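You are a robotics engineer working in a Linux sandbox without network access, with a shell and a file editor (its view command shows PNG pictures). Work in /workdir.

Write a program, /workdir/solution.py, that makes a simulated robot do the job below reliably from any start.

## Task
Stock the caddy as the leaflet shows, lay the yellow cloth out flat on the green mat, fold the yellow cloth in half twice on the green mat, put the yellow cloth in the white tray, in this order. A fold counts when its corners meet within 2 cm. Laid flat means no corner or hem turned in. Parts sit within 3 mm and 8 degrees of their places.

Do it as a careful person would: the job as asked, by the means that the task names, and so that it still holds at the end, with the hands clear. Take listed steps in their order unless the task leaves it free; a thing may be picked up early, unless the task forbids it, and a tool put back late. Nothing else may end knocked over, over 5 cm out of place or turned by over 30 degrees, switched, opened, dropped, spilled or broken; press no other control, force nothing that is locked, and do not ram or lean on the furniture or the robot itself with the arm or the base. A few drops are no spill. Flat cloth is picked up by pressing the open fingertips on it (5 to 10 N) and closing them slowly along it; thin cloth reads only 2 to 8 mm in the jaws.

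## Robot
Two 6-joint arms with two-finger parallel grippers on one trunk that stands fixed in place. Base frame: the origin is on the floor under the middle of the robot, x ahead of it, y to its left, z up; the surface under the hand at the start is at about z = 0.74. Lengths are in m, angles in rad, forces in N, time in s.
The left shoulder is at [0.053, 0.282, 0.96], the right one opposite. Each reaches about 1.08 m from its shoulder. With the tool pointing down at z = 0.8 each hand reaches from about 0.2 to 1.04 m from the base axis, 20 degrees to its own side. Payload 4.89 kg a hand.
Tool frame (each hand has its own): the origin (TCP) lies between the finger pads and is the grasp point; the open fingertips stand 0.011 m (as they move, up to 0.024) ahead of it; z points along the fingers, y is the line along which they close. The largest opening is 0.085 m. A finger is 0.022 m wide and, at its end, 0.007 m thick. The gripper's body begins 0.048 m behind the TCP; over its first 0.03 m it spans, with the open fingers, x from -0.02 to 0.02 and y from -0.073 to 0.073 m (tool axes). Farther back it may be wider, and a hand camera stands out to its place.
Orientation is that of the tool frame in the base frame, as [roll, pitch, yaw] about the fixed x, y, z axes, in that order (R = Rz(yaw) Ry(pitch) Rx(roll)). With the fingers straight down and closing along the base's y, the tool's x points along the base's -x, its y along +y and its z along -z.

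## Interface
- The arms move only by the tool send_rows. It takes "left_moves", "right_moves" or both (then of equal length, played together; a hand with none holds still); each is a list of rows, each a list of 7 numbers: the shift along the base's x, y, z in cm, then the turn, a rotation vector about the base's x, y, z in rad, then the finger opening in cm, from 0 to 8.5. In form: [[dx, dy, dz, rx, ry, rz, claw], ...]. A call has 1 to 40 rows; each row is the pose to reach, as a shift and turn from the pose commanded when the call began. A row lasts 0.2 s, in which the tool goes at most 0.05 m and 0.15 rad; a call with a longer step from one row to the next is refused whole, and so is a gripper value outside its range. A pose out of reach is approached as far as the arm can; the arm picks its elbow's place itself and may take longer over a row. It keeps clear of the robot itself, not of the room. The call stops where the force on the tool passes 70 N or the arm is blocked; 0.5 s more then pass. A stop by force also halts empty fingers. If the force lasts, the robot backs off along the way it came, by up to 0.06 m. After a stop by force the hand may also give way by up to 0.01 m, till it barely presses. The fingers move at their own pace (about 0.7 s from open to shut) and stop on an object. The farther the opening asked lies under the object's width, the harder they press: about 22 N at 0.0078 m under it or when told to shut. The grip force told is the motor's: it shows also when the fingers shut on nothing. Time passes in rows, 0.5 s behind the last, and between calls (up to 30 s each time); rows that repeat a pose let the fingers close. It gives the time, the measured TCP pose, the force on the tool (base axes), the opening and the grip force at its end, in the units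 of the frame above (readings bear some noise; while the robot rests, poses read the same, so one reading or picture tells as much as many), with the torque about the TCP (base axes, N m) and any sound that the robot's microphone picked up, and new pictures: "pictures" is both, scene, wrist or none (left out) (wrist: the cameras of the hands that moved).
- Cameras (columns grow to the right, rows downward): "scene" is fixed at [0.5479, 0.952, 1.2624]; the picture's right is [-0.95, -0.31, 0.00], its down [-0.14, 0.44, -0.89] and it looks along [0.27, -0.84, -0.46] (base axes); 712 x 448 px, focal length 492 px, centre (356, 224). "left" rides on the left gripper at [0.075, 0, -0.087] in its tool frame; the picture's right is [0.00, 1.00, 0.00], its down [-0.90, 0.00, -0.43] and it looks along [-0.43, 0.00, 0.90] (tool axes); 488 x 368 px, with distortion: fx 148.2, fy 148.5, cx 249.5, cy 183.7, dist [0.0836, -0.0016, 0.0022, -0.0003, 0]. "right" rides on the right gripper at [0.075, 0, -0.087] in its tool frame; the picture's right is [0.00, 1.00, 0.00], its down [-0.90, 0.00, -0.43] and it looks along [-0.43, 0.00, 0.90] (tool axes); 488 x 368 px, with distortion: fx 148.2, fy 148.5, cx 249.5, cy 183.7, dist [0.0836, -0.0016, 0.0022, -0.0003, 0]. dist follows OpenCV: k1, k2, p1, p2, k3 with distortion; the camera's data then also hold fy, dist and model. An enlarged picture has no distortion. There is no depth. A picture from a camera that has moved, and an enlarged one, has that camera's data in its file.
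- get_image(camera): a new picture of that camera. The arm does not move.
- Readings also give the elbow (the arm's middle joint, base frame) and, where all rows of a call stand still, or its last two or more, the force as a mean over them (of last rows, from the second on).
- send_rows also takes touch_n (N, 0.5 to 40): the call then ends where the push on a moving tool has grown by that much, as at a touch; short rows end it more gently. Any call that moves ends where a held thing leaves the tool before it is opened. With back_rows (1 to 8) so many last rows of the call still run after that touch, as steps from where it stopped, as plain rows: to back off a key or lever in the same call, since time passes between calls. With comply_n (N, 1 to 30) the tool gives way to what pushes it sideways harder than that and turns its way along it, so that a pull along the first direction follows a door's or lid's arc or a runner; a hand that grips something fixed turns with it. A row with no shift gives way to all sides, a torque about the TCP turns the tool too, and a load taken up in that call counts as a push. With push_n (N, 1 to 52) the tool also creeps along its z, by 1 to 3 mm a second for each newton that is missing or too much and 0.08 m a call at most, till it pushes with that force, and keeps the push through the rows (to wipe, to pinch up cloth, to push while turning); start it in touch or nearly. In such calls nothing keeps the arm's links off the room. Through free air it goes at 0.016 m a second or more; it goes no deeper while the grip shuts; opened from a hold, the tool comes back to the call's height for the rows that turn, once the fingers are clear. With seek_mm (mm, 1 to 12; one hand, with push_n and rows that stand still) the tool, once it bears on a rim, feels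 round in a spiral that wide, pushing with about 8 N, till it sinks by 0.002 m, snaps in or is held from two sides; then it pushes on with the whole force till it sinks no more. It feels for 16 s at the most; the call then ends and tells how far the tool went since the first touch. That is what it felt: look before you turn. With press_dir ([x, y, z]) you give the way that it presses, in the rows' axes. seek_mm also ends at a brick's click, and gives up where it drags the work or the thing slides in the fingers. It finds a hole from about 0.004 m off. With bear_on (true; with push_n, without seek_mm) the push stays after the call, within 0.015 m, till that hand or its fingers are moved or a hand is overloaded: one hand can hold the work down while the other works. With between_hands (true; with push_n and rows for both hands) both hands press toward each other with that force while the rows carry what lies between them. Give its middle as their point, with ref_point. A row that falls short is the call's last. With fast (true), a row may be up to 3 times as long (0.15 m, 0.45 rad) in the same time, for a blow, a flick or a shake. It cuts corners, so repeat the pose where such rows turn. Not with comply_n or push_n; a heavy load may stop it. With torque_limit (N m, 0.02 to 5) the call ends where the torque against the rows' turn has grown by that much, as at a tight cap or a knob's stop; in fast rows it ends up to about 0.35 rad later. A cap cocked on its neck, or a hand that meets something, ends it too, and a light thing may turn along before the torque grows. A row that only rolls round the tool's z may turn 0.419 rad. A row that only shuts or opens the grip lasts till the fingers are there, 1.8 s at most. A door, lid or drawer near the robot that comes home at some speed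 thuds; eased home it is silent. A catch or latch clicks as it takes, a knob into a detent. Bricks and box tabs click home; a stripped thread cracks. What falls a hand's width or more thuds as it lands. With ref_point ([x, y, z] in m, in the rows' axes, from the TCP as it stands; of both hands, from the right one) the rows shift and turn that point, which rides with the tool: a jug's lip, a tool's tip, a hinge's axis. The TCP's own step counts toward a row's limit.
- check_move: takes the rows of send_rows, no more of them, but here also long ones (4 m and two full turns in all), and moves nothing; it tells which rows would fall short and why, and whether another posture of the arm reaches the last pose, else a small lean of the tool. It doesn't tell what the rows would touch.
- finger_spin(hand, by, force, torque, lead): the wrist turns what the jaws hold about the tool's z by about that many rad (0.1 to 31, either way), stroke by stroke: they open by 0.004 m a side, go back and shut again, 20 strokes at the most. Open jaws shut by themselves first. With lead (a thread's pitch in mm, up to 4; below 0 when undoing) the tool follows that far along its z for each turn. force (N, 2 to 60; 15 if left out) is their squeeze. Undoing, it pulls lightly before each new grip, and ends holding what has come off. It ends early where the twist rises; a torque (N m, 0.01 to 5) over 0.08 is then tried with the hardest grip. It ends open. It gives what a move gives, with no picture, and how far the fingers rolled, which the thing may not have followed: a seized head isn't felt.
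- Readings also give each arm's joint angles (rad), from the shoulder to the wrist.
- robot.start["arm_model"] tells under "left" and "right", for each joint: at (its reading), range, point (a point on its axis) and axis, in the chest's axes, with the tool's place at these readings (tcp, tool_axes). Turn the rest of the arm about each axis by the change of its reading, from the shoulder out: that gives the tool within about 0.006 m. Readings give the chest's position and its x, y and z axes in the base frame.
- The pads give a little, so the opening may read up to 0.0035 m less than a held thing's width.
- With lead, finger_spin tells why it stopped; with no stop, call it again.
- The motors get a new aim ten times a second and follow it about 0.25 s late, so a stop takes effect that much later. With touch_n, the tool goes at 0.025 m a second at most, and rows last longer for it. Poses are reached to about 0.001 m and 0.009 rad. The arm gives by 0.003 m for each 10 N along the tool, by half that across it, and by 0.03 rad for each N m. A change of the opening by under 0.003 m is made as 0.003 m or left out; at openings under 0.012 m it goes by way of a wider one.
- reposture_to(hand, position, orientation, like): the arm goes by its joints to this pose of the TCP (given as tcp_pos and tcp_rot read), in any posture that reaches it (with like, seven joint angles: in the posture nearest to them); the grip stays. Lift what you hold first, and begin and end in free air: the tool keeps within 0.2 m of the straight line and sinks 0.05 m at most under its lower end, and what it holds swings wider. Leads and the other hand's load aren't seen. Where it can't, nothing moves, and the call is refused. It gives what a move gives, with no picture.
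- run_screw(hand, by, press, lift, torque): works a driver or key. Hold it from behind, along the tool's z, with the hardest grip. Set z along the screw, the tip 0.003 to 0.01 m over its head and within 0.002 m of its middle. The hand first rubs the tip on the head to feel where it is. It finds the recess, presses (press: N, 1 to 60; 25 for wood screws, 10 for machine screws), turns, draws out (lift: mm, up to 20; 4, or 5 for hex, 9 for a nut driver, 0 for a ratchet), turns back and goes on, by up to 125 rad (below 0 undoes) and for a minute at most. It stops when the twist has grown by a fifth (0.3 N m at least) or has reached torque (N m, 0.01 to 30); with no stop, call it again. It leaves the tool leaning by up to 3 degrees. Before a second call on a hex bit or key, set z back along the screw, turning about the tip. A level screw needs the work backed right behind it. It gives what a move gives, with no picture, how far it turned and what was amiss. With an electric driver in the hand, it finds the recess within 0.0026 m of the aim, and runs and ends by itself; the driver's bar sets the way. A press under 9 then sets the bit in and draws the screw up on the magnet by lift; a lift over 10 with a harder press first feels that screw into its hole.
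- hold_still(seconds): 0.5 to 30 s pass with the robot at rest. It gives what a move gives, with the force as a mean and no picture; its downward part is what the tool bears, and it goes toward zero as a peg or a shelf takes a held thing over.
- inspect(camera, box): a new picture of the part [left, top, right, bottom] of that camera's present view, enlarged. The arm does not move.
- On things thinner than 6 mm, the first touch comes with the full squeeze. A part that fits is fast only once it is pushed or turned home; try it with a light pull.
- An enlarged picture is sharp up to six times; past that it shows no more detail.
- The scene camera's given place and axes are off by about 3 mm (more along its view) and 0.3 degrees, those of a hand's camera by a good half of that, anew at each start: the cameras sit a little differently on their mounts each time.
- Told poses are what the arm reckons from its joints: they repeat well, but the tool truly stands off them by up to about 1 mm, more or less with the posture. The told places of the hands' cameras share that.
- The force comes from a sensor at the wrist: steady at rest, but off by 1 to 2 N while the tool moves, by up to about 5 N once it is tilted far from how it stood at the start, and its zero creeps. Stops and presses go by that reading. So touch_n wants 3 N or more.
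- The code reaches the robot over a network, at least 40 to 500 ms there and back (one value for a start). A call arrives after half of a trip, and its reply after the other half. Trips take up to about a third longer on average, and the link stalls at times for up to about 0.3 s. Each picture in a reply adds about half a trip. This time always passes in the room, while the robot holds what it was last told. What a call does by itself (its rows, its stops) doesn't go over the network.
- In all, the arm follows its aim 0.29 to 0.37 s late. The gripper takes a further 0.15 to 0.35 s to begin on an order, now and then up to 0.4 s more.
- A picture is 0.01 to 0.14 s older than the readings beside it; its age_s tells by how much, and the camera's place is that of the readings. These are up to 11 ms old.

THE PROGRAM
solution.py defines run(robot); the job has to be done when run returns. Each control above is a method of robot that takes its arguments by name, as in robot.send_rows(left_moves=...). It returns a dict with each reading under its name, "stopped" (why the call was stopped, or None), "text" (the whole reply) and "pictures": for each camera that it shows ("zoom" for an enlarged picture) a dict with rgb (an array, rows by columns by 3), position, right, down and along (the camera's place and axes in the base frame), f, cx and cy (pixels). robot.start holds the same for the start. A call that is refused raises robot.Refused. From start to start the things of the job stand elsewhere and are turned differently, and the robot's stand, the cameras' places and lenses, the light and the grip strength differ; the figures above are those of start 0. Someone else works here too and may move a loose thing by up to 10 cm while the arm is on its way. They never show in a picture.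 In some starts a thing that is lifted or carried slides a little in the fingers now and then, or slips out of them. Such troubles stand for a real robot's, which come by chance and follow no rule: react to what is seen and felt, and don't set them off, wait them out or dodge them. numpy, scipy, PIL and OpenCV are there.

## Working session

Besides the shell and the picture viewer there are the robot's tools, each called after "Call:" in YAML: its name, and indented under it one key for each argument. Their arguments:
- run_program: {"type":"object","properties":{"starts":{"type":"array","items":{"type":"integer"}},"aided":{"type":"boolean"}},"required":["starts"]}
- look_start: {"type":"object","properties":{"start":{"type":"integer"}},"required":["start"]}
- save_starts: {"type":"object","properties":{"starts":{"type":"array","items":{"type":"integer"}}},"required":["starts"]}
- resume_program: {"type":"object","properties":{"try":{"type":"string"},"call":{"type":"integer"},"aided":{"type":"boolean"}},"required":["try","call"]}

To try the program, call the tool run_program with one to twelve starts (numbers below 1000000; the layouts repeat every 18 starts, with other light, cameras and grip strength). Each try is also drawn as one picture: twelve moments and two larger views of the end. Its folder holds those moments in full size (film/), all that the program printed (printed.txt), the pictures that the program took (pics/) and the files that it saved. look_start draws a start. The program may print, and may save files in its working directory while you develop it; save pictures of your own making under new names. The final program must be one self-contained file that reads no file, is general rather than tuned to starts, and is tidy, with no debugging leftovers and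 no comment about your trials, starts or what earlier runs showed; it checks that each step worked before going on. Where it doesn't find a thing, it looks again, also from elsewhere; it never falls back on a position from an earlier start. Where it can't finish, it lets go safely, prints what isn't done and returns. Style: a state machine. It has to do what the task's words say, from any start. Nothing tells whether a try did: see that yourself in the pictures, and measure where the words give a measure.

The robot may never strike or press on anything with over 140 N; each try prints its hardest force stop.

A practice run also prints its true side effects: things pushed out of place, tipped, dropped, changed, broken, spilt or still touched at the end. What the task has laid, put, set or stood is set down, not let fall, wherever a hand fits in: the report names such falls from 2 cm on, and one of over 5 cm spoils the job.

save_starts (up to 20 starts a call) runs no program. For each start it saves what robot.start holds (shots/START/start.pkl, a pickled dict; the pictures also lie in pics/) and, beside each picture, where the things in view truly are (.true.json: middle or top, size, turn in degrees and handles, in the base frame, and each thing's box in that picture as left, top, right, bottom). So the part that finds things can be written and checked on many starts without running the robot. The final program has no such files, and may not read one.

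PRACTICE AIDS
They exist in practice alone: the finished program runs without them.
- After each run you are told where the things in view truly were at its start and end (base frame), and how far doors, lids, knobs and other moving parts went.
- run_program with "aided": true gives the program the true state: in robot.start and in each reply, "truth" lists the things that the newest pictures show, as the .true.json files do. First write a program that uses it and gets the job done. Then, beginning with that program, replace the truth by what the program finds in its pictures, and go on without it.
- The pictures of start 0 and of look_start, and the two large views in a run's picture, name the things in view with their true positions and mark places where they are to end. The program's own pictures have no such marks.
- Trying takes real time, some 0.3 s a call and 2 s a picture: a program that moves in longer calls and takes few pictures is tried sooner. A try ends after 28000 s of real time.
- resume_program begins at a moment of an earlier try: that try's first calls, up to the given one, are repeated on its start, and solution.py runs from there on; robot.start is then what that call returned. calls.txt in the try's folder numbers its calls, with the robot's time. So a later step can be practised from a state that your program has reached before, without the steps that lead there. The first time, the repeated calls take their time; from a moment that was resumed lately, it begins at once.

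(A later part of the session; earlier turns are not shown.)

```bash
cd /workdir && cat src/cloth.py
```

```text
class ClothWork:
    """The states in which the cloth is spread, folded and put away. Each one returns the next.

    A pinch from above creases a corner for good, so corners are taken only where they overhang the bench's edge.
    """

    OVERHANG = 0.023
    TRAIL = heading(-0.35)      # the way in which the cloth is first drawn over the edge

    def __init__(self, rig):
        self.rig, self.hands = rig, Hands(rig)
        self.mat = self.edge = self.tray = self.corners = self.sheet = None
        self.trail_yaw, self.pinches, self.pulled, self.done = 0.0, 0, False, 0

    def missing(self):
        return ["laying the cloth out flat", "folding it twice", "putting it in the tray"][self.done:]

    def begin(self):
        """Finds the mat, the bench's edge and the tray."""
        hands = self.hands
        hands.go(right=[hands.park("right")])
        for x, y in ((0.78, 0.0), (0.84, -0.08), (0.74, 0.1)):
            view = hands.look("left", vec(x, y, 1.07), 0.1, (x - 0.22, y - 0.27), (x + 0.3, y + 0.27), "mat")
            found = find_mat(view, self.rig.palette["left"])
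            if found:
                break
        else:
            raise Failure("the mat doesn't show")
        self.mat, self.edge = found
        log('BENCH', self.mat, self.edge, true_thing(self.rig, 'green mat'))  #dbg
        hands.go(left=[hands.park("left")])
        self.find_tray()
        return self.pick_up

    def find_tray(self):
        guess = self.tray.middle if self.tray else self.mat + (0.17, -0.33)
        for offset in ((0, 0), (0.05, -0.08), (-0.08, 0.08)):
            low, high = guess + offset - 0.25, guess + offset + 0.25
            view = self.hands.look("right", at(guess + offset - (0.09, 0), 1.0), 0.35, low, high, "findtray")
            tray = Tray(view, self.rig.palette["right"], low, high)
            log('TRAY', tray.score, tray.middle, tray.yaw, true_thing(self.rig, 'white tray'))  #dbg
            if tray.score > 0.45:
                self.tray = tray
                return
        raise Failure("the tray doesn't show")

    def find_cloth(self):
        """The cloth's outline from close above, wherever it lies beside the caddy."""
        low, high = (self.edge - 0.08, self.mat[1] - 0.7), self.mat + (0.35, 0.22)
        for y in (-0.22, -0.42, 0.0):
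            try:
                place = vec(self.edge + 0.15, self.mat[1] + y, 1.1)
                points = self.hands.outline("right", place, 0.15, low, high, "seek").points
                near, far = points.min(0) - 0.04, points.max(0) + 0.04
                return self.hands.outline("right", at((near + far) / 2 - (0.04, 0), 1.0), 0.2, near, far, "heap")
            except Failure as why:
                trouble = why
        raise trouble

    def hem_spots(self, outline):
        """Spots on a hem a little way from a corner, as (flaw, place, yaw, bearing of the farthest corner)."""
        for corner in outline.corners():
            for way in (1, -1):
                for distance in (80, 70, 60):
                    point, along, _ = outline.line(corner.index, way, distance - 24, distance + 25)
                    inward, yaw = way * across(along), wrap(bearing(along) - QUARTER, math.pi)
                    point = point + (0.013 + 0.004 * (self.pinches % 3)) * inward
                    fingers = point + np.outer((-0.036, 0.036), along)
                    if (fingers[:, 0].min() > self.edge + 0.006 and self.tray.outside(fingers).min() > 0.02
                            and self.hands.least_lean("right", at(point, MAT_Z + 0.08), tool(yaw))[0] == 0):
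                        rough = outline.line(corner.index, way, 5, distance + 20)[2]
                        yield (corner.flaw + rough / 0.001 - distance / 30, point, yaw,
                               bearing(0.75 * along + inward))

    def pick_up(self):
        """Pinches a hem near a corner: hung from there, the cloth has one corner lowest and another next."""
        outline = self.find_cloth()
        middle = math.inf, outline.middle, 0.0, math.pi
        flaw, point, yaw, farthest = min([*self.hem_spots(outline), middle], key=lambda spot: spot[0])
        flips = [y for y in (yaw, wrap(yaw + math.pi)) if abs(y) < 2.6]
        yaw = min(flips, key=lambda y: abs(wrap(y + bearing(-self.TRAIL) - farthest - 0.5)))
        log('HEM', flaw, point, yaw, farthest, outline.corners())  #dbg
        self.pinches += 1
        self.hands.pinch(right=(point, yaw))
        self.pinches = 0
        self.trail_yaw = wrap(yaw + bearing(-self.TRAIL) - farthest)
        return self.first_corner

    def edge_outline(self, hand, y, reach, tag=""):
        place = vec(self.edge - 0.09, y + SIDES[hand] * 0.02, 0.87)
        return self.hands.outline(hand, place, 0.35, (self.edge - 0.13, y - reach), (self.edge + 0.1, y + reach), tag)

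    def draw_to_edge(self, holder, taker, y, least):
        """Pulls the cloth until its trailing corner just overhangs.

        Gives the corner's y, or None unless it lies open and at least `least` from the holding hand.
        """
        hands = self.hands
        for _ in range(10):
            outline = self.edge_outline(taker, y, 0.18, "trail" + taker)
            tip = outline.points[outline.points[:, 0].argmin()]
            overhang, y = self.edge - tip[0], tip[1]
            log('overhang', overhang, y)  #dbg
            if overhang < self.OVERHANG + 0.009:
                break
            way = unit(hands.tip(holder)[:2] - tip)
            pull = at(way, 0) * max(0.55 * (overhang - self.OVERHANG), 0.008) / max(way[0], 0.6)
            hands.go(**{holder: [(hands.tip(holder) + pull, self.rig.rot(holder))]}, step=0.02)
        corner = min(outline.corners(), key=lambda corner: length(corner.tip - tip))
        log('CORNER', corner, length(corner.tip - hands.tip(holder)[:2]))  #dbg
        if length(tip - hands.tip(holder)[:2]) < least - 0.06:
            raise Failure("the cloth hangs bunched")
        if (not 0.015 < overhang < 0.04 or abs(corner.angle - QUARTER) > 0.4 or corner.blunt > 0.005
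                or length(tip - hands.tip(holder)[:2]) < least):
            return None
        return (outline.points[outline.points[:, 0] < self.edge - 0.006, 1].mean() + y) / 2

    def first_corner(self):
        """Trails the hanging cloth over the bench's edge, where the left hand takes its last corner."""
        hands = self.hands
        start = vec(self.edge - 0.06, self.mat[1] + 0.1)
        hands.go(right=[(at(hands.tip("right"), 1.1), tool(hands.yaw["right"]))])
        for twist in (0.0, 0.9, -0.9, 1.8, -1.8):
            hands.go(right=hands.swivel("right", at(start + 0.14 * self.TRAIL, 1.16), wrap(self.trail_yaw + twist)))
            marks = ((0, 1.16), (0, 0.97), (0.2, 0.8), (0.28, 0.775))
            hands.go(right=[(at(start + run * self.TRAIL, z), tool(hands.yaw["right"])) for run, z in marks], step=0.035)
            y = self.draw_to_edge("right", "left", start[1] - 0.04, SIDE)
            if y is not None:
                hands.take_overhang(self.edge, left=(y, QUARTER))
                return self.second_corner
            hands.go(left=[hands.park("left")])
        raise Failure("no corner trails open")

    def second_corner(self):
        """Stretches the cloth from the pinch to that corner and trails it again: a corner next to it comes last."""
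        hands = self.hands
        middle, turned = hands.join()
        hands.span -= 0.02
        hands.yaw = {"left": 0.0, "right": max(hands.yaw["right"] - turned, -hands.YAW_LIMIT)}
        hands.pair((middle, 0.1, 0), turned=turned)

        def mark(x, height, lean=0.0):
            return vec(self.edge + x, self.mat[1] - 0.08), height, lean

        hands.pair(mark(0.08, 0.29), turned=turned / 2)
        hands.stretch(mark(0.08, 0.29), 0.4)
        log('SPAN PC', hands.span); hands.side('hangCP')  #dbg
        depth = SIDE ** 2 / max(hands.span + 0.025, SIDE + 0.005)
        hands.pair(mark(-0.07, 0.29), mark(-0.07, 0.08), mark(0.05, 0.06), mark(depth - 0.12, 0.02, -0.3), step=0.035)
        y = hands.tip("left")[1] - math.sqrt(SIDE ** 2 - depth ** 2)
        hands.release("right", opening=0.03)
        y = self.draw_to_edge("left", "right", y, 0.7 * SIDE)
        if y is None:
            raise Failure("the second corner doesn't trail open")
        hands.take_overhang(self.edge, right=(y, QUARTER))
        return self.offer_hem

    def offer_hem(self):
        """Hangs the cloth from the two corners and trails it until its other hem just overhangs."""
        hands = self.hands
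        hands.go(left=[(hands.tip("left") + 0.07 * UP, tool())],
                 right=[(hands.tip("right") + (0.03, 0, 0.07), leaned(tool(QUARTER), (1, 0), 0.6))])
        _, turned = hands.join()
        hands.span = min(hands.span, 0.26) - 0.02

        def mark(x, height, lean=0.0):
            return vec(self.edge + x, self.mat[1] - 0.03), height, lean

        hands.pair(mark(0.12, 0.2), turned=turned / 2)
        taut = hands.stretch(mark(0.1, 0.33), SIDE)
        log('SPAN CD', hands.span, taut); hands.side('hangCD')  #dbg
        if not taut or hands.span < SIDE - 0.045:
            raise Failure("the hands don't hold the two ends of a hem")
        hands.span -= 0.007
        hands.pair(mark(-0.06, 0.33), mark(-0.06, 0.16), mark(0.12, 0.06), mark(0.2, 0.02, -0.2), step=0.035)
        hands.pair(mark(SIDE - 0.047, 0.012, -0.25), step=0.02)
        hands.release(*HANDS)
        return self.align_hem

    def mat_outline(self, tag=""):
        hands = self.hands
        hands.go(right=[hands.park("right")])
        low, high = (self.edge - 0.06, self.mat[1] - 0.24), self.mat + 0.21
        return hands.outline("left", at(self.mat - (0.1, 0), 0.99), 0.15, low, high, tag)

    def near_corners(self):
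        """The two ends of the hem that lies toward the bench's edge, by the hand on their side."""
        self.hands.go(right=[self.hands.park("right")])
        outline = self.edge_outline("left", self.mat[1] - 0.03, 0.24, "hem")
        corners = {hand: outline.points[(outline.points @ vec(-1, side)).argmax()] for hand, side in SIDES.items()}
        log('HEMEND', np.array([self.edge - c[0] for c in corners.values()]), length(corners["left"] - corners["right"]))  #dbg
        if abs(length(corners["left"] - corners["right"]) - SIDE) > 0.025:
            raise Failure("the near hem isn't straight")
        self.hands.go(left=[(vec(self.edge - 0.08, self.mat[1] + 0.15, 0.87), tool())])
        return corners

    def align_hem(self):
        """Slides the cloth toward the edge where its hem overhangs too little."""
        for _ in range(3):
            self.corners = self.near_corners()
            overhang = {hand: self.edge - corner[0] for hand, corner in self.corners.items()}
            if max(overhang.values()) > 0.045:
                break
            if min(overhang.values()) > 0.017:
                return self.lay_out
            along = unit(self.corners["left"] - self.corners["right"])
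            self.hands.slide(**{hand: (self.corners[hand] - 0.075 * across(along) - side * 0.035 * along,
                                       vec(min(overhang[hand] - 0.026, 0), 0)) for hand, side in SIDES.items()})
        raise Failure("the hem doesn't overhang as it should")

    def take_end(self, corners):
        """Both hands take the overhanging end of the cloth just inside its corners."""
        self.hands.take_overhang(self.edge, 0.15, **{hand: (corners[hand][1] - side * 0.015, -side * QUARTER)
                                                     for hand, side in SIDES.items()})
        return self.hands.join()[0]

    def lay_out(self):
        """Takes that hem, lifts the cloth and lays it on the mat, from the far side to the near."""
        hands = self.hands
        middle = self.take_end(self.corners)

        def mark(x, height, lean):
            return self.mat + (x, 0), height, lean

        hands.pair((middle + (0.03, 0), 0.1, 0.8), mark(-0.08, 0.26, 0.3), mark(0.02, 0.33, 0.2), inward=0.15, step=0.035)
        hands.pair(mark(0.18, 0.31, 0.35), inward=0.15, step=0.03, hold=3)
        hands.side('hangAB')  #dbg
        hands.pair(mark(0.17, 0.275, 0.35), mark(0.02, 0.13, 0.55), mark(-0.09, 0.03, 0.8), mark(-0.137, 0.012, 0.9),
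                   inward=0.15, step=0.035)
        hands.release(*HANDS)
        return self.check_flat

    def measure(self, lengths, slack, tag=""):
        """Looks at the cloth on the mat, which has to be a clean sheet of these lengths along y and x."""
        self.sheet = sheet = Sheet(self.mat_outline(tag))
        truth(self.rig, tag); log('SHEET', sheet)  #dbg
        if np.abs(sheet.lengths - 2 * lengths).max() > slack or sheet.blunt > 0.01 or sheet.rough > 0.003:
            raise Failure("the cloth doesn't lie as it should")
        return sheet

    def check_flat(self):
        sheet = self.measure([SIDE, SIDE], 0.015, "flat")
        if np.any(np.abs([*sheet.corner.values()] - self.mat) > MAT_HALF + 0.003):
            raise Failure("the cloth lies partly off the mat")
        self.done = 1
        return self.fold_once

    def fold_once(self):
        """Lifts the cloth by its middle line and lays it doubled, one end just over the bench's edge."""
        hands, corner = self.hands, self.sheet.corner
        ends = {hand: (corner[1, side] + corner[-1, side]) / 2 for hand, side in SIDES.items()}
        line = unit(ends["left"] - ends["right"])
        yaw = -QUARTER
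        hands.go(**{hand: [(at(ends[hand], 0.9), tool(yaw))] for hand in HANDS})
        hands.pinch(**{hand: (ends[hand] - side * 0.013 * line, yaw + bearing(line) - QUARTER)
                       for hand, side in SIDES.items()})
        middle, _ = hands.join()
        hands.yaw = {hand: yaw for hand in HANDS}
        hands.span -= 0.005
        hands.stretch((middle - (0.02, 0), 0.18, 0), SIDE - 0.01, inward=0)
        log('SPAN F', hands.span)  #dbg

        def mark(y, height, lean):
            return vec(self.edge + SIDE / 2 - 0.022, self.mat[1] - y), height, lean

        hands.pair(mark(0.0, 0.18, 0), turned=-yaw / 2, inward=0)
        hands.pair(mark(-0.11, 0.17, 0.2), turned=-yaw, inward=0, hold=2)
        hands.pair(mark(-0.1, 0.125, 0.3), mark(0.0, 0.035, 0.6), mark(0.04, 0.016, 0.7),
                   turned=-yaw, inward=0, step=0.025)
        hands.release(*HANDS)
        hands.pair(mark(0.0, 0.2, 0), turned=-yaw / 2, inward=0)
        return self.fold_twice

    def fold_twice(self):
        """Takes the overhanging end, both layers, and carries it over onto the far end."""
        hands = self.hands
        corner = self.measure([SIDE / 2 + 0.004, SIDE + 0.004], 0.014, "fold1").corner
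        near, far = ([corner[end, side] for side in (1, -1)] for end in (-1, 1))
        overhang = self.edge - np.array(near)[:, 0]
        log('OVER', overhang)  #dbg
        if overhang.min() < 0.011 or overhang.max() > 0.036:
            raise Failure("the fold's end doesn't overhang as it should")
        hands.go(left=[(vec(self.edge - 0.05, near[0][1] + 0.08, 0.9), tool())])
        start = self.take_end(dict(zip(HANDS, near)))
        turned = sum(bearing(left - right) - QUARTER for left, right in (near, far))
        goal = np.mean(far, 0) - (0.0085 + overhang.mean(), 0)
        for share, height, lean in ((0.13, 0.08, 0.8), (0.4, 0.125, 0.3), (0.68, 0.115, -0.1), (0.89, 0.05, -0.15)):
            hands.pair((start + share * (goal - start), height, lean), turned=share * turned, inward=0.15, step=0.02)
        hands.pair((goal, 0.012, -0.1), turned=turned, inward=0.15, step=0.02, hold=1)
        hands.go(**{h: [(hands.tip(h) + (0.008, 0, 0), self.rig.rot(h), 0.018)] for h in HANDS}, hold=1)
        hands.go(**{h: [(hands.tip(h) + away, self.rig.rot(h)) for away in ((0.025, 0, 0), (0.03, 0, 0.07))]
                    for h in HANDS}, step=0.01)
        return self.check_folds

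    def tow_marks(self):
        """The places and heights that lead over the tray's corner, and the hand's lean at the last of them."""
        tray = self.tray
        diagonal, nearer = (heading(tray.yaw - QUARTER / 2 - veer) for veer in (0, np.clip(tray.yaw, 0, 0.2)))
        marks = [at(tray.middle + run, TRAY_Z + height) for run, height in (
            (-0.19 * diagonal, 0.035), (-0.15 * diagonal, 0.045), (-0.06 * diagonal, 0.045), (0 * diagonal, 0.04),
            (0.055 * nearer, 0.025), (0.078 * nearer, 0.011))]
        return marks, self.hands.least_lean("right", marks[-1], tool(bearing(nearer)))[0]

    def pull_tray(self):
        """Draws the tray a little nearer by its front wall."""
        hands, tray = self.hands, self.tray
        ahead, rot = heading(tray.yaw), tool(tray.yaw)
        spot = tray.middle - (TRAY_HALF - 0.035) * ahead
        hands.go(right=[(at(spot, z), rot, 0.07) for z in (0.84, RIM_Z + 0.01)])
        rot = self.rig.rot("right")
        hands.go(right=[(at(spot, TRAY_Z + 0.004), rot)], touch_n=10)
        hands.go(right=[(at(spot - 0.055 * ahead, TRAY_Z + 0.004), rot)], touch_n=20)
        hands.go(right=[(at(spot - 0.04 * ahead, z), rot) for z in (TRAY_Z + 0.006, 0.84)])
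        self.pulled = True
        self.find_tray()

    def check_folds(self):
        self.measure([SIDE / 2 + 0.004] * 2, 0.02, "fold2")
        self.done = 2
        self.hands.go(left=[self.hands.park("left")])
        self.find_tray()
        if self.tow_marks()[1] > 0.6 and not self.pulled:
            self.pull_tray()
        return self.put_away

    def put_away(self):
        """Tows the folded cloth into the tray by the corner at which its outer layer wraps the others."""
        hands, corner = self.hands, self.sheet.corner
        behind = unit(corner[1, 1] - corner[-1, -1])
        spot, rot = corner[-1, -1] + 0.026 * behind, tool(bearing(-behind))

        def low(height, opening):
            return at(spot, MAT_Z + height) - rot[:, 2] * fingertip(opening), rot, opening

        hands.move(right=[low(0.1, 0.08), low(0.05, 0.08), low(0.002, 0.08)], hold=1)
        for opening in (0.06, 0.04, 0.025, 0.012, 0, 0):
            hands.move(right=[low(0.0015, opening)], hold=1)
        hands.close('right', 'towgrip'); log('TOWGRIP', self.rig.width('right'), self.tow_marks()[1]); truth(self.rig, 'grip')  #dbg
        if self.rig.width("right") < 0.003:
            raise Failure("missed the folded cloth")
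        marks = self.tow_marks()[0]
        marks.insert(0, at(spot + 0.02 * unit(unit(marks[0][:2] - spot) - behind), MAT_Z + 0.017))
        path, here, trailer = [], at(spot, MAT_Z), spot + 0.06 * behind
        for mark in marks:
            for place in np.linspace(here, mark, math.ceil(length(mark - here) / 0.014) + 1)[1:]:
                ahead = unit(place[:2] - trailer)
                trailer = place[:2] - 0.06 * ahead
                path.append((place, tool(bearing(ahead))))
            here = mark
        hands.go(right=path, swing=0.1)
        hands.side('tow', ['right']); truth(self.rig, 'tow')  #dbg
        hands.release("right", opening=0.026)
        return self.check_tray

    def check_tray(self):
        hands = self.hands
        self.find_tray()
        middle = self.tray.middle
        outline = hands.outline("right", at(middle - (0.09, 0), 0.95), 0.35, middle - 0.2, middle + 0.2, "tray")
        truth(self.rig, 'tray'); log('INTRAY', self.tray.outside(outline.points).max(), outline.area, cv2.minAreaRect(np.float32(outline.points))[1])  #dbg
        if self.tray.outside(outline.points).max() > 0.012:
            raise Failure("the cloth hangs out of the tray")
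        self.done = 3
        hands.go(right=[hands.park("right")])
        return None

    def recover(self):
        """Trails what is still held out on the mat and clears the hands away."""
        hands, rig, self.done = self.hands, self.rig, 0
        holder = next((hand for hand in ("right", "left") if hands.holds(hand)), None)
        for hand in HANDS:
            if hand != holder:
                rig.move(**{hand: [(None, None, max(rig.grip[hand], 0.03))]}, hold=1)
            if hands.tip(hand)[2] < 0.85:
                back = rig.pos(hand) - (0.04, 0, 0) * rig.rot(hand)[:, 2]
                rig.move(**{hand: [(back, None, None), (back + 0.1 * UP, None, None)]})
        for hand in HANDS:
            if hand != holder:
                aside = vec(self.edge - 0.06, hands.tip(hand)[1] + SIDES[hand] * 0.1, 0.92)
                hands.go(**{hand: [(aside, tool()), hands.park(hand)]})
        if holder:
            marks = ((-0.13, 1.14), (-0.13, 1.06), (0.1, 0.8), (0.17, 0.765))
            way = [(vec(self.edge + 0.17, self.mat[1] - 0.03 + SIDES[holder] * y, z), tool()) for y, z in marks]
            hands.go(**{holder: [(at(hands.tip(holder), 1.1), tool()), *way]}, step=0.035)
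            hands.release(holder, opening=0.03)
            hands.go(**{holder: [hands.park(holder)]})
        return self.pick_up if self.tray else self.begin
```

```bash
cd /workdir && cat src/hands.py src/sight.py src/main.py src/exp24.py
```

```text
# ---------------------------------------------------------------- handling cloth

class Hands:
    """The moves by which the hands handle cloth. Places are those of the fingertips."""

    LAYER = 0.0008          # jaws that read more than this hold cloth
    YAW_LIMIT = 2.1

    def __init__(self, rig):
        self.rig = rig
        self.yaw = {hand: 0.0 for hand in HANDS}
        self.span = 0.0

    def tip(self, hand):
        return self.rig.pos(hand) + TIP * self.rig.rot(hand)[:, 2]

    def holds(self, hand):
        return self.rig.grip[hand] == 0 and self.rig.width(hand) > self.LAYER

    def least_lean(self, hand, tip, rot):
        """How far the hand has to lean outward from `rot` to reach `tip`, and the orientation it then has."""
        for angle in np.arange(0, 1.0, 0.02):
            tilted = leaned(rot, (tip - self.rig.shoulder[hand])[:2], angle)
            if self.rig.reaches(hand, tip - TIP * tilted[:, 2], tilted):
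                return angle, tilted
        return math.inf, rot

    def pose(self, hand, tip, rot, opening=None):
        rot = self.least_lean(hand, tip, rot)[1]
        return tip - TIP * rot[:, 2], rot, opening

    def move(self, **orders):
        """Rig.move, which fails where a hand is stopped, falls short or loses its cloth."""
        holders = [hand for hand in HANDS if self.holds(hand)]
        stop = self.rig.move(**orders)
        if stop:
            raise Failure(stop)
        for hand in HANDS:
            if hand in holders and self.rig.grip[hand] == 0 and not self.holds(hand):
                raise Failure(f"the cloth slipped from the {hand} hand")
            goal = orders[hand][-1][0] if hand in orders else None
            if goal is not None and length(goal - self.rig.pos(hand)) > 0.012:
                raise Failure(f"the {hand} hand fell short")

    def go(self, **orders):
        """Takes left= and right= lists of (place, orientation[, opening])."""
        for hand in HANDS:
            if hand in orders:
                orders[hand] = [self.pose(hand, *mark) for mark in orders[hand]]
        self.move(**orders)

    def swivel(self, hand, place, yaw, opening=None):
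        """Marks that take an upright hand to a place and a yaw, turning by way of the front."""
        start, before = self.tip(hand), self.yaw[hand]
        self.yaw[hand] = yaw = float(np.clip(yaw, -self.YAW_LIMIT, self.YAW_LIMIT))
        return [((start + place) / 2, tool((before + yaw) / 2), opening), (place, tool(yaw))]

    def park(self, hand):
        self.yaw[hand] = 0.0
        return resting_place(hand), tool(), OPEN

    def look(self, hand, place, pitch, low, high, tag=""):
        self.yaw[hand] = 0.0
        self.go(**{hand: [(place, tool(0, pitch), OPEN)]}, hold=1)
        view = self.rig.zoom(hand, box_points(low, high, MAT_Z), tag)
        truth(self.rig)  #dbg
        return view

    def outline(self, hand, place, pitch, low, high, tag=""):
        chart = Chart(self.look(hand, place, pitch, low, high, tag), low, high, MAT_Z + 0.001)
        return Outline(chart, self.rig.palette[hand])

    def pinch(self, **spots):
        """Presses open fingertips on the cloth at each (place, yaw) and closes them, which raises a ridge."""
        opening, ways = 0.048, {}
        for hand, (point, yaw) in spots.items():
            ways[hand] = [(at(point, MAT_Z + height), tool(yaw), opening) for height in (0.08, 0.03, 0.009)]
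            self.yaw[hand] = yaw
        self.go(**ways)
        for widths in ([opening] * 5, [0.6 * opening] * 2, [0.3 * opening] * 2, [0, 0]):
            self.move(**{hand: [(None, None, width) for width in widths] for hand in spots},
                      grip_step=0.009, push_n=8, press_dir=[0, 0, -1])
        self.go(**{hand: [(self.tip(hand) + 0.025 * UP, self.rig.rot(hand))] for hand in spots}, step=0.013)
        log('PINCH', {h: self.rig.width(h) for h in spots})  #dbg
        if any(self.rig.width(hand) < 0.0018 for hand in spots):
            raise Failure("the pinch raised no ridge")

    def slide(self, **spots):
        """Presses the fingertips on flat cloth at each (place, shift) and draws it along."""
        self.go(**{hand: [(at(point, MAT_Z + height), tool(), 0.02) for height in (0.08, 0.008)]
                   for hand, (point, _) in spots.items()})
        self.rig.move(**{hand: [(None, None, None)] * 5 + [(self.rig.pos(hand) + at(shift, 0), None, None)]
                         for hand, (_, shift) in spots.items()}, step=0.008, hold=1, push_n=4, press_dir=[0, 0, -1])
        self.go(**{hand: [(self.tip(hand) + 0.1 * UP, tool())] for hand in spots})

    def take_overhang(self, edge, splay=0.0, **spots):
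        """Grips the cloth by its faces where it overhangs the bench's edge, at each (y, yaw)."""
        def orientation(hand, lean):
            return turn(-SIDES[hand] * splay * UP) @ leaned(tool(self.yaw[hand]), (1, 0), lean)

        def lower_finger(*marks, **options):
            ways = {}
            for hand, (y, _) in spots.items():
                rot = orientation(hand, 1.1)
                upward = rot[:, 1] * np.sign(rot[2, 1])
                ways[hand] = [(vec(edge - gap - 0.011 * splay, y, z) + upward * opening / 2
                               - rot[:, 2] * fingertip(opening), rot, opening) for gap, z, opening in marks]
            self.move(**ways, **options)

        self.yaw.update({hand: yaw for hand, (_, yaw) in spots.items()})
        self.go(**{hand: [(vec(edge - 0.06, y + SIDES[hand] * 0.2 * splay, 0.82), orientation(hand, 0.7), 0.065)]
                   for hand, (y, _) in spots.items()})
        lower_finger((0.05, 0.75, 0.065), (0.045, 0.698, 0.065), (0.007, 0.698, 0.065))
        lower_finger((0.007, TABLE_Z, 0.055), step=0.012, hold=1)
        lower_finger((0.007, 0.741, 0.03), (0.007, 0.741, 0.012), (0.007, 0.741, 0.0), hold=2)
        for h in spots: self.close(h, 'grip')  #dbg
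        lower_finger((0.003, 0.77, 0.0))
        log('EDGE', {h: self.rig.width(h) for h in spots})  #dbg
        if not all(self.holds(hand) for hand in spots):
            raise Failure("missed the overhanging cloth")

    def join(self):
        """Takes the hands as a pair; gives their middle, and how far their line is turned from the y axis."""
        left, right = (self.tip(hand)[:2] for hand in HANDS)
        self.span = length(left - right)
        return (left + right) / 2, wrap(bearing(left - right) - QUARTER)

    def pair(self, *marks, turned=0.0, inward=0.35, **options):
        """Carries the pair through marks of (middle, height over the mat, lean), fingers swung `inward`."""
        spin = turn(turned * UP)
        self.go(**{hand: [(at(middle, MAT_Z + height) + spin @ vec(0, side * self.span / 2, 0),
                           spin @ leaned(leaned(tool(self.yaw[hand]), (0, -side), inward), (1, 0), lean))
                          for middle, height, lean in marks] for hand, side in SIDES.items()}, **options)

    def stretch(self, mark, limit, **posture):
        """Parts the pair until the cloth between them pulls; tells whether it did within `limit`."""
        def tension():
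            self.pair(mark, hold=2, **posture)
            return (self.rig.force("right") - self.rig.force("left")) @ unit(self.tip("left") - self.tip("right")) / 2

        slack = tension()
        while self.span < limit:
            self.span += 0.007
            if tension() - slack > 1.5:
                return True
        return False

    def release(self, *hands, opening=0.02):
        """Opens the fingers and draws them back and up."""
        self.move(**{hand: [(None, None, opening)] for hand in hands}, hold=1)
        back = {hand: self.tip(hand) - self.rig.rot(hand)[:, 2] * (0.04, 0.04, 0.018) for hand in hands}
        self.go(**{hand: [(back[hand] + lift * UP, self.rig.rot(hand)) for lift in (0, 0.08)] for hand in hands})

    def close(self, hand, tag):  #dbg
        t = self.tip(hand)  #dbg
        self.rig.zoom(hand, box_points(t[:2] - 0.04, t[:2] + 0.04, t[2] - 0.03, t[2] + 0.03), tag); truth(self.rig)  #dbg
    def side(self, tag, hands=HANDS):  #dbg
        t = np.mean([self.tip(h) for h in hands], 0)  #dbg
        self.rig.zoom('scene', box_points(t[:2] - 0.2, t[:2] + 0.2, 0.7, t[2] + 0.03), tag); truth(self.rig)  #dbg
def truth(rig, tag=None):  #dbg
    c = true_thing(rig, 'yellow cloth')  #dbg
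    if c:  #dbg
        p = np.array(c['own_corners']); d = sorted(round(1000 * length(p[i] - p[j])) for i in range(4) for j in range(i))  #dbg
        log('RES ' + tag if tag else '   cloth', d, c['own_corners'], c['lies_open'], c['top_z'])  #dbg


# ---------------------------------------------------------------- the mat, the tray and the cloth in pictures

SIDE = 0.295            # of the cloth
MAT_Z, TRAY_Z, RIM_Z = 0.742, 0.744, 0.765
MAT_HALF = vec(0.19, 0.185)
TRAY_HALF = 0.11


def find_mat(view, palette):
    """The mat's middle and the x of the bench's front edge before it; None where they don't show whole."""
    chart = Chart(view, (0.45, -0.5), (1.25, 0.45), MAT_Z)
    outline = chart.outline(view.sample(chart.points, view.shares["mat"]) > 0.5)
    if outline is None:
        return None
    low, high = np.percentile(outline, (5, 95), axis=0)
    log('MAT', low, high, high - low)  #dbg
    if np.abs(high - low - 2 * MAT_HALF).max() > 0.015:
        return None
    strip = Chart(view, (low[0] - 0.12, low[1]), (low[0] - 0.008, high[1]), TABLE_Z, 0.0005)
    rise = np.median(ndimage.gaussian_filter1d(palette.tint(strip.rgb)[..., 2], 2, axis=0, order=1), axis=1)
    rise *= ndimage.minimum_filter1d(view.sample(strip.points, view.clear).min(1), 21)
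    return ((low + high) / 2, strip.points[rise.argmax(), 0, 0] - 0.002) if rise.max() > 0.02 else None


class Tray:
    """Found by its rim, which is brighter than what lies just outside it."""

    def __init__(self, view, palette, low, high):
        chart = Chart(view, low, high, RIM_Z, 0.0015)
        tint = palette.tint(chart.rgb)
        light = tint[..., 2] + tint[..., 1].clip(-0.1, 0.1)
        seen = view.sample(chart.points, view.clear) > 0.99
        size = light.shape[::-1]
        rim, gap, run = round((TRAY_HALF - 0.0025) / chart.cell), 4, round(1.7 * TRAY_HALF / chart.cell)
        self.score = 0
        for yaw in np.arange(-QUARTER / 2, QUARTER / 2, 0.02):
            warp = cv2.getRotationMatrix2D((size[0] / 2, size[1] / 2), -math.degrees(yaw), 1)
            level, valid = (cv2.warpAffine(np.float32(layer), warp, size) for layer in (light, seen))
            sides = []
            for axis, way in ((0, 1), (0, -1), (1, 1), (1, -1)):
                step = np.clip(level - np.roll(level, -way * gap, axis), -0.1, 0.12)
                step *= (valid > 0.99) & (np.roll(valid, -way * gap, axis) > 0.99)
                sides.append(np.roll(ndimage.uniform_filter1d(step, run, 1 - axis), -way * rim, axis))
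            total = (np.mean(sides, 0) + np.min(sides, 0)) / 0.24
            if total.max() > self.score:
                row, column = np.unravel_index(total.argmax(), total.shape)
                place = cv2.invertAffineTransform(warp) @ vec(column, row, 1)
                self.score, self.middle, self.yaw = float(total.max()), chart.low + place[::-1] * chart.cell, yaw

    def outside(self, points):
        """How far points lie outside its rim."""
        return np.abs((points - self.middle) @ turn(self.yaw * UP)[:2, :2]).max(-1) - TRAY_HALF


def fit_line(points):
    """The middle, the direction and the scatter of points that follow each other along a line."""
    middle = points.mean(0)
    direction = np.linalg.svd(points - middle, full_matrices=False)[2][0]
    direction *= np.sign(direction @ (points[-1] - points[0]))
    return middle, direction, float(np.std((points - middle) @ across(direction)))


def crossing(p, a, q, b):
    return p + a * ((q - p) @ across(b)) / (a @ across(b))


class Outline:
    """The cloth's outer edge seen from above: a point for each millimetre, counterclockwise."""

    def __init__(self, chart, palette):
        red, blue, light = cv2.split(palette.tint(chart.rgb))
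        yellow = (blue < -0.35) & (abs(red - 0.16) < 0.28) & (light > -1.9)
        edge = chart.outline(ndimage.binary_opening(yellow))
        self.area = 0 if edge is None else cv2.contourArea(np.float32(edge), oriented=True)
        if abs(self.area) < 0.004:
            raise Failure("the cloth doesn't show")
        edge = ndimage.gaussian_filter1d(edge if self.area > 0 else edge[::-1], 1.0, axis=0, mode="wrap")
        run = np.r_[0, np.cumsum(np.linalg.norm(np.roll(edge, -1, 0) - edge, axis=1))]
        marks = np.arange(0, run[-1], 0.001)
        self.points = np.stack([np.interp(marks, run[:-1], values, period=run[-1]) for values in edge.T], 1)
        self.area = abs(self.area)
        self.middle = cv2.convexHull(np.float32(self.points))[:, 0].mean(0).astype(float)

    def line(self, index, way, first, last):
        """The line through the stretch that lies from `first` to `last` mm past a point."""
        return fit_line(self.points[(index + way * np.arange(first, last)) % len(self.points)])

    def gap(self, point):
        return float(np.linalg.norm(self.points - point, axis=1).min())

    def corners(self):
        ahead, behind = (np.roll(self.points, shift, 0) - self.points for shift in (-15, 15))
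        sine = ahead[:, 0] * behind[:, 1] - ahead[:, 1] * behind[:, 0]
        angle = np.arctan2(sine, (ahead * behind).sum(1)) % (2 * math.pi)
        sharpest = (angle == ndimage.minimum_filter1d(angle, 31, mode="wrap")) & (angle < 2.4)
        return [Corner(self, index) for index in np.flatnonzero(sharpest)]


class Corner:
    """A point of an outline. Its flaw tells how unlike a true corner of the cloth it is."""

    def __init__(self, outline, index):
        (p, a, rough_a), (q, b, rough_b) = (outline.line(index, way, 5, 32) for way in (1, -1))
        self.index = index
        self.angle = math.acos(np.clip(a @ b, -1, 1))
        self.tip = crossing(p, a, q, b) if math.sin(self.angle) > 0.3 else outline.points[index]
        self.blunt = outline.gap(self.tip)
        self.flaw = abs(self.angle - QUARTER) / 0.15 + self.blunt / 0.0015 + (rough_a + rough_b) / 0.0006
    def __repr__(s): return f"C({s.tip.round(3)} a{math.degrees(s.angle):.0f} b{s.blunt*1000:.1f} f{s.flaw:.1f})"  #dbg


class Sheet:
    """An outline taken as four sides. Corners go by (1 far or -1 near, 1 left or -1 right)."""

    ROUND = ((1, -1), (1, 1), (-1, 1), (-1, -1))

    def __init__(self, outline):
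        box = cv2.boxPoints(cv2.minAreaRect(np.float32(outline.points))).astype(float)
        box = sorted(box, key=lambda p: wrap(bearing(p - box.mean(0)) - QUARTER))
        marks = [np.linalg.norm(outline.points - p, axis=1).argmin() for p in box]
        runs = [(b - a) % len(outline.points) for a, b in zip(marks, np.roll(marks, -1))]
        if min(runs) < 60:
            raise Failure("the cloth doesn't lie square")
        sides = [outline.line(mark, 1, run // 8, run - run // 8) for mark, run in zip(marks, runs)]
        tips = [crossing(*sides[k - 1][:2], *sides[k][:2]) for k in range(4)]
        self.corner = dict(zip(self.ROUND, tips))
        self.middle = np.mean(tips, 0)
        self.lengths = np.linalg.norm(np.roll(tips, -1, 0) - tips, axis=1)     # far, left, near, right
        self.blunt = max(outline.gap(tip) for tip in tips)
        self.rough = max(scatter for _, _, scatter in sides)
    def __repr__(s): return f"Sheet({s.middle.round(3)} L{(s.lengths*1000).round()} b{s.blunt*1000:.1f} r{s.rough*1000:.1f})"  #dbg


# ---------------------------------------------------------------- the job

def carry_out(job, refusal, patience):
    """Runs a job's states to their end. A failed state leads to its recovery; tells whether it got there."""
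    state, failures = job.begin, 0
    while state:
        log("STATE", state.__name__, job.rig.last["time"])  #dbg
        try:
            following = state()
        except (Failure, refusal) as why:
            failures += 1
            print(f"{state.__name__}: {why}")
            log("FAIL", state.__name__, why); Hands(job.rig).side("fail")  #dbg
            following = job.recover
        if failures > patience + 2 or (failures > patience and following != job.recover):
            return False
        state = following
    return True


def run(robot):
    rig = Rig(robot)
    jobs = Stocking(rig), ClothWork(rig)
    for job in jobs:
        if not carry_out(job, robot.Refused, patience=12):
            print("Not done:", ", ".join(step for job in jobs for step in job.missing()))
            return
    print("All done.")


def run(robot):
    rig = Rig(robot)
    job = ClothWork(rig)
    rig.move(left=[(vec(0.7, 0.2, 1.05), tool(), OPEN)])
    try:
        print(carry_out(job, robot.Refused, patience=2))
    except Exception as e:
        import traceback; log(traceback.format_exc()); print(repr(e)[:200])
```

```bash
cd /workdir && cat src/base.py src/colour.py build.py
```

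```text
import copy
import itertools
import math
import pickle, time  #dbg

import cv2
import numpy as np
from scipy import ndimage, optimize
from scipy.spatial.transform import Rotation

HANDS = ("left", "right")
SIDES = {"left": 1, "right": -1}
TABLE_Z = 0.74
OPEN = 0.085
TIP = 0.0235            # the fingertips stand this far ahead of the TCP when nearly shut
CAMERA_IN_TOOL = np.array([0.075, 0.0, -0.087])
UP = np.array([0.0, 0.0, 1.0])
QUARTER = math.pi / 2


_log = open("log.txt", "w")  #dbg
def log(*a):  #dbg
    with np.printoptions(precision=4, suppress=True, linewidth=200):  #dbg
        print(*[round(float(x), 4) if isinstance(x, (float, np.floating)) else x for x in a], file=_log, flush=True)  #dbg
class Failure(Exception):
    """A step could not be done."""


# ---------------------------------------------------------------- geometry

def vec(*values):
    return np.array(values, float)


def at(xy, z):
    return vec(xy[0], xy[1], z)


def length(v):
    return float(np.linalg.norm(v))


def unit(v):
    return np.asarray(v, float) / max(length(v), 1e-9)


def heading(angle):
    return vec(math.cos(angle), math.sin(angle))


def bearing(v):
    return math.atan2(v[1], v[0])


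def across(v):
    return vec(-v[1], v[0])


def wrap(angle, period=2 * math.pi):
    return (angle + period / 2) % period - period / 2


def turn(rotvec):
    return Rotation.from_rotvec(np.asarray(rotvec, float)).as_matrix()


def turn_between(a, b):
    return Rotation.from_matrix(b @ a.T).as_rotvec()


def box_points(low, high, *levels):
    return np.array([(x, y, z) for x in (low[0], high[0]) for y in (low[1], high[1]) for z in levels])


def plan_grid(low, high, z, cell):
    xs, ys = (np.arange(a, b, cell) for a, b in zip(low, high))
    return np.stack([*np.meshgrid(xs, ys, indexing="ij"), np.full((len(xs), len(ys)), z)], -1)


def tool(yaw=0.0, pitch=0.0):
    """Fingers down, closing across the heading `yaw` and leaning toward it by `pitch`."""
    return turn([0, 0, yaw]) @ turn([0, -pitch, 0]) @ np.diag([-1.0, 1.0, -1.0])


def leaned(rot, toward, angle):
    """The orientation `rot` with its fingers swung toward a level direction."""
    return turn(angle * unit(vec(toward[1], -toward[0], 0))) @ rot


def resting_place(hand):
    return vec(0.55, SIDES[hand] * 0.4, 1.0)


def fingertip(opening):
    """How far the fingertips stand ahead of the TCP at an opening."""
    return 0.024 - 0.057 + math.sqrt(0.057 ** 2 - (opening / 2 - 0.007) ** 2)


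def finger_hull(opening):
    """Points on one finger and its links, in the tool frame."""
    half, tip = opening / 2, fingertip(opening)
    side = [(half, tip, 0.011), (half + 0.007, tip, 0.011), (half + 0.013, tip - 0.008, 0.011),
            (half + 0.014, tip - 0.02, 0.011), (half + 0.016, tip - 0.036, 0.014), (half + 0.03, tip - 0.044, 0.012),
            (half + 0.031, tip - 0.054, 0.012), (0.067, -0.068, 0.012), (half + 0.004, tip - 0.042, 0.02)]
    return np.array([(s * x, y, z) for y, z, x in side for s in (-1, 0, 1)])


def hand_hull(opening):
    """Points on the fingers, the palm, the box beside it and the camera, in the tool frame."""
    finger = finger_hull(opening)
    finger = np.vstack([finger, (finger[3:-3] + finger[6:]) / 2])
    faces = (((-0.02, -0.035), (0.02, 0.035), -0.048), ((-0.035, -0.015), (0.035, 0.015), -0.062),
             ((-0.014, -0.069), (0.014, 0.069), -0.066), ((-0.058, -0.017), (-0.04, 0.017), -0.078),
             ((0.062, -0.014), (0.09, 0.014), -0.078), ((0.08, -0.014), (0.099, 0.014), -0.1))
    body = [(x, y, z) for low, high, z in faces
            for x, y in itertools.product(*(np.linspace(a, b, 2 + int((b - a) / 0.016)) for a, b in zip(low, high)))]
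    return np.vstack([finger, finger * (1, -1, 1), body])


# ---------------------------------------------------------------- pictures

class View:
    """A picture with its camera's geometry."""

    def __init__(self, picture):
        self.rgb = picture.get("rgb")
        self.position = vec(*picture["position"])
        self.axes = np.array([picture["right"], picture["down"], picture["along"]], float)
        self.focal = vec(picture["f"], picture.get("fy", picture["f"]))
        self.centre = vec(picture["cx"], picture["cy"])
        self.dist = picture.get("dist")

    def pixels(self, points):
        local = (np.asarray(points, float) - self.position) @ self.axes.T
        xy = local[..., :2] / np.maximum(local[..., 2:], 1e-3)
        if self.dist is not None:
            k1, k2, p1, p2 = self.dist[:4]
            xy = np.clip(xy, -3, 3)
            x, y = xy[..., 0], xy[..., 1]
            r2 = x * x + y * y
            gain = 1 + k1 * r2 + k2 * r2 * r2
            xy = np.stack([x * gain + 2 * p1 * x * y + p2 * (r2 + 2 * x * x),
                           y * gain + p1 * (r2 + 2 * y * y) + 2 * p2 * x * y], -1)
        return xy * self.focal + self.centre - 0.5

    def rays(self, pixels):
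        xy = (np.asarray(pixels, float) + 0.5 - self.centre) / self.focal
        if self.dist is not None:
            xy = cv2.undistortPoints(xy.reshape(-1, 1, 2), np.eye(3), vec(*self.dist)).reshape(xy.shape)
        return np.concatenate([xy, np.ones_like(xy[..., :1])], -1) @ self.axes

    def on_level(self, pixels, z):
        rays = self.rays(pixels)
        return self.position + rays * ((z - self.position[2]) / np.minimum(rays[..., 2:], -1e-3))

    def sample(self, points, layer=None):
        """The picture, or a layer drawn from it, at a grid of points; zero where they lie outside it."""
        uv = self.pixels(points).astype(np.float32)
        return cv2.remap(self.rgb if layer is None else layer, uv[..., 0], uv[..., 1], cv2.INTER_LINEAR)

    def shifted(self, error):
        """This view from a camera that is off by a shift and a turn, both in its own axes."""
        view = copy.copy(self)
        view.position, view.axes = self.position + error[:3] @ self.axes, turn(error[3:]).T @ self.axes
        return view


class Chart:
    """A picture redrawn as a plan of one level: rows run along x, columns along y."""

    def __init__(self, view, low, high, z, cell=0.001):
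        self.low, self.cell = vec(*low), cell
        self.points = plan_grid(low, high, z, cell)
        self.rgb = view.sample(self.points)

    def outline(self, mask):
        """The outer edge of the largest patch of `mask`, as points of the base frame."""
        contours, _ = cv2.findContours(mask.astype(np.uint8), cv2.RETR_EXTERNAL, cv2.CHAIN_APPROX_NONE)
        if not contours:
            return None
        return self.low + max(contours, key=cv2.contourArea)[:, 0, ::-1] * self.cell


# ---------------------------------------------------------------- the robot

class Rig:
    """The robot, moved by absolute poses."""

    UPPER_ARM, FOREARM, WRIST_SIDE, WRIST_LINK, WRIST_TO_TCP = 0.425, 0.392, 0.134, 0.1, 0.242

    def __init__(self, robot):
        self.robot = robot
        self.last = robot.start
        self.grip = {h: min(OPEN, self.width(h)) for h in HANDS}
        chest = vec(*robot.start["chest position"])
        self.shoulder = {h: chest + robot.start["arm_model"][h]["point"][0] for h in HANDS}
        self.ranges = {h: np.delete(robot.start["arm_model"][h]["range"], 2, 0) for h in HANDS}
        self.lens = {h: View(robot.start["pictures"][h]) for h in HANDS}
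        self.mount = {h: self.lens[h].axes @ self.rot(h) for h in HANDS}
        self.error = {h: np.zeros(6) for h in HANDS}
        self.palette = {h: Palette(self.lens[h], SIDES[h]) for h in HANDS}
        self.scene = View(robot.start["pictures"]["scene"])  #dbg
        self.calls, self.truth = 0, robot.start.get("truth")  #dbg

    def pos(self, hand):
        return vec(*self.last[hand + "_tcp_pos"])

    def rot(self, hand):
        return Rotation.from_euler("xyz", self.last[hand + "_tcp_rot"]).as_matrix()

    def width(self, hand):
        return self.last[hand + "_grip_width"]

    def force(self, hand):
        return vec(*self.last[hand + "_contact_force"])

    def joints(self, hand, pos, rot):
        """The six joint angles for a pose, in the posture that the arm starts in; None out of reach."""
        side = -SIDES[hand]
        centre = pos - self.WRIST_TO_TCP * rot[:, 2] - self.shoulder[hand]
        swing = bearing(centre) - math.asin(side * self.WRIST_SIDE / max(length(centre[:2]), 0.15))
        ahead, normal = at(heading(swing), 0), at(across(heading(swing)), 0)
        link = unit(np.cross(rot[:, 2], normal))
        wrist = centre - self.WRIST_LINK * link - side * self.WRIST_SIDE * normal
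        a, b, span = self.UPPER_ARM, self.FOREARM, length(wrist)
        if not 0.1 < span < a + b - 0.008:
            return None
        elbow = math.acos((span ** 2 - a * a - b * b) / (2 * a * b))
        lift = math.atan2(wrist @ ahead, wrist[2]) - math.atan2(b * math.sin(elbow), a + b * math.cos(elbow))
        return vec(swing, lift, elbow, lift + elbow + math.atan2(link[2], link @ ahead),
                   math.acos(side * rot[:, 2] @ normal), math.atan2(rot[:, 1] @ link, -rot[:, 0] @ link))

    def reaches(self, hand, pos, rot):
        angles = self.joints(hand, pos, rot)
        low, high = self.ranges[hand].T
        return angles is not None and bool(np.all((angles > low + 0.05) & (angles < high - 0.05)))

    def within_reach(self, hand, pos, rot):
        """The orientation nearest to `rot`, leaning outward, in which the hand reaches `pos`."""
        outward = (pos - self.shoulder[hand])[:2]
        for angle in np.arange(0, 1.0, 0.02):
            if self.reaches(hand, pos, leaned(rot, outward, angle)):
                return leaned(rot, outward, angle)
        return rot

    def move(self, step=0.045, swing=0.13, grip_step=1.0, hold=0, **options):
        """Takes left= and right= lists of (position, orientation, opening); None keeps a value."""
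        ways = {h: options.pop(h) for h in HANDS if h in options}
        now = {h: (self.pos(h), self.rot(h), self.grip[h]) for h in ways}
        base = dict(now)
        path = {h: [] for h in ways}
        for goals in zip(*ways.values()):
            goal = {h: tuple(a if b is None else b for a, b in zip(now[h], g)) for h, g in zip(ways, goals)}
            spin = {h: turn_between(now[h][1], goal[h][1]) for h in ways}
            count = max(1, *(math.ceil(max(length(goal[h][0] - now[h][0]) / step, length(spin[h]) / swing,
                                           abs(goal[h][2] - now[h][2]) / grip_step) - 1e-6) for h in ways))
            for h in ways:
                (p, r, g), (p1, _, g1) = now[h], goal[h]
                path[h] += [(p + t * (p1 - p), turn(t * spin[h]) @ r, g + t * (g1 - g))
                            for t in np.arange(1, count + 1) / count]
            now = goal
        for h in ways:
            path[h] += path[h][-1:] * hold
        for first in range(0, len(path[next(iter(ways))]), 40):
            rows = {}
            for h in ways:
                part = path[h][first:first + 40]
                rows[h + "_moves"] = [[*map(float, 100 * (p - base[h][0])), *map(float, turn_between(base[h][1], r)),
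                                       float(np.clip(100 * g, 0, 100 * OPEN))] for p, r, g in part]
                base[h], self.grip[h] = part[-1], part[-1][2]
            self.last = self.robot.send_rows(**rows, **options)
            self.note(ways)  #dbg
            if self.last["stopped"]:
                break
        return self.last["stopped"]

    def note(self, hands):  #dbg
        self.calls += 1; L = self.last  #dbg
        extra = [l[:150] for l in L["text"].split("\n") if not l.startswith(("left_", "right_", "chest", "time", "left joints", "right joints"))]  #dbg
        log(f"  #{self.calls} t={L['time']}", *[f"{h[0]}:{L[h+'_tcp_pos']} F{L[h+'_contact_force']} w{L[h+'_grip_width']} g{L[h+'_finger_force']}" for h in hands], *extra)  #dbg
    def camera(self, hand, pos=None, rot=None):
        """The hand's camera, without a picture, at the present or a given pose."""
        pos, rot = (self.pos(hand), self.rot(hand)) if pos is None else (pos, rot)
        lens, axes = self.lens[hand], self.mount[hand] @ rot.T
        return View(dict(position=pos + rot @ CAMERA_IN_TOOL, right=axes[0], down=axes[1], along=axes[2],
                         f=lens.focal[0], fy=lens.focal[1], cx=lens.centre[0], cy=lens.centre[1], dist=lens.dist))

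    def zoom(self, camera, points, tag=""):
        """An enlarged picture that holds the given points, with its pixels sorted by colour."""
        view = self.scene if camera == "scene" else self.camera(camera)
        size = vec(*(self.scene if camera == "scene" else self.lens[camera]).rgb.shape[1::-1])
        uv = np.clip(view.pixels(points).reshape(-1, 2), 0, size)
        middle = (uv.min(0) + uv.max(0)) / 2
        half = size / 2 * np.clip((np.ptp(uv, axis=0) / size).max(), 1 / 6, 1)
        middle = np.clip(middle, half, size - half)
        reply = self.robot.inspect(camera=camera, box=[int(round(v)) for v in (*(middle - half), *(middle + half))])
        self.calls += 1; self.truth = reply.get("truth")  #dbg
        pickle.dump(dict(pic=reply["pictures"]["zoom"], truth=self.truth, camera=camera, error=self.error.get(camera), last={k: v for k, v in self.last.items() if k not in ("pictures", "truth")}), open(f"z{self.calls:03d}_{tag}.pkl", "wb"))  #dbg
        log(f"  #{self.calls} zoom {camera} {tag}")  #dbg
        if camera == "scene": return None  #dbg
        view = View(reply["pictures"]["zoom"]).shifted(self.error[camera])
        view.clear = np.ones(view.rgb.shape[:2], np.float32)
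        for side in (1, -1):
            finger = finger_hull(self.width(camera)) * (1.15, side, 1)
            outline = view.pixels(self.pos(camera) + finger[finger[:, 2] > -0.06] @ self.rot(camera).T)
            cv2.fillConvexPoly(view.clear, cv2.convexHull(np.int32(outline)), 0)
        view.clear = cv2.erode(view.clear, np.ones((7, 7)))
        view.shares = {name: share * view.clear for name, share in self.palette[camera].shares(view.rgb).items()}
        return view
def true_thing(rig, name):  #dbg
    return next((t for t in rig.truth or [] if t["name"] == name), None)  #dbg


# ---------------------------------------------------------------- colours

class Palette:
    """Sorts a camera's pixels by their tint against the bare bench. Gloss may wash a tint out."""

    # log red/green, log blue/green, log brightness; palest part of the tint; spread of the hue, of the brightness
    TINTS = {
        "bench": (0.0, 0.01, -0.2, 1, 0.06, 0.35), "floor": (-0.08, 0.12, -0.7, 0.3, 0.07, 0.3),
        "white": (-0.05, 0.1, 0.27, 0.8, 0.05, 0.1), "black": (-0.01, 0.03, -1.8, 1, 0.13, 0.45),
        "mat": (-0.47, -0.06, -0.45, 0.6, 0.045, 0.35), "green": (-0.62, -0.36, -0.75, 0.38, 0.055, 0.45),
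        "orange": (0.65, -0.6, -0.6, 0.5, 0.09, 0.5), "red": (0.92, -0.05, -0.85, 0.5, 0.07, 0.5),
        "blue": (-0.52, 0.66, -0.75, 0.45, 0.09, 0.5), "yellow": (0.07, -0.82, -0.4, 0.4, 0.07, 0.5),
        "pink": (0.38, 0.18, -0.45, 0.6, 0.06, 0.4), "purple": (0.35, 0.68, -0.8, 0.4, 0.06, 0.45),
    }

    def __init__(self, view, side):
        ys = sorted((0.2 * side, 0.55 * side))
        pixels = Chart(view, (0.66, ys[0]), (1.0, ys[1]), TABLE_Z, 0.003).rgb.reshape(-1, 3)
        self.bench = np.median(pixels[pixels.min(1) > 45], 0).astype(np.float32)

    def tint(self, rgb):
        shade = np.log((rgb.astype(np.float32) + 8) / (self.bench + 8))
        return np.stack([shade[..., 0] - shade[..., 1], shade[..., 2] - shade[..., 1], shade.mean(-1)], -1)

    def shares(self, rgb):
        """For each colour, how likely each pixel is to be of it."""
        red, blue, light = cv2.split(self.tint(rgb))
        odds = {}
        for name, (r, b, level, palest, hue_spread, spread) in self.TINTS.items():
            part = np.clip((red * r + blue * b) / (r * r + b * b), palest, 1.1)
            miss = ((red - part * r) ** 2 + (blue - part * b) ** 2) / hue_spread ** 2 + ((light - level) / spread) ** 2
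            odds[name] = np.exp(-0.5 * miss)
        total = sum(odds.values()) + 1e-6
        return {name: value / total for name, value in odds.items()}
import sys,re
final='--final' in sys.argv
parts=[a for a in sys.argv[1:] if not a.startswith('--')]
txt='\n\n'.join(open(f'src/{p}.py').read() for p in parts)
if final:
    txt='\n'.join(l for l in txt.split('\n') if not l.rstrip().endswith('#dbg'))
    txt=re.sub(r'\n{4,}','\n\n\n',txt)
open('solution.py','w').write(txt)
compile(txt,'solution.py','exec')
print('built',len(txt.split('\n')),'lines')
```

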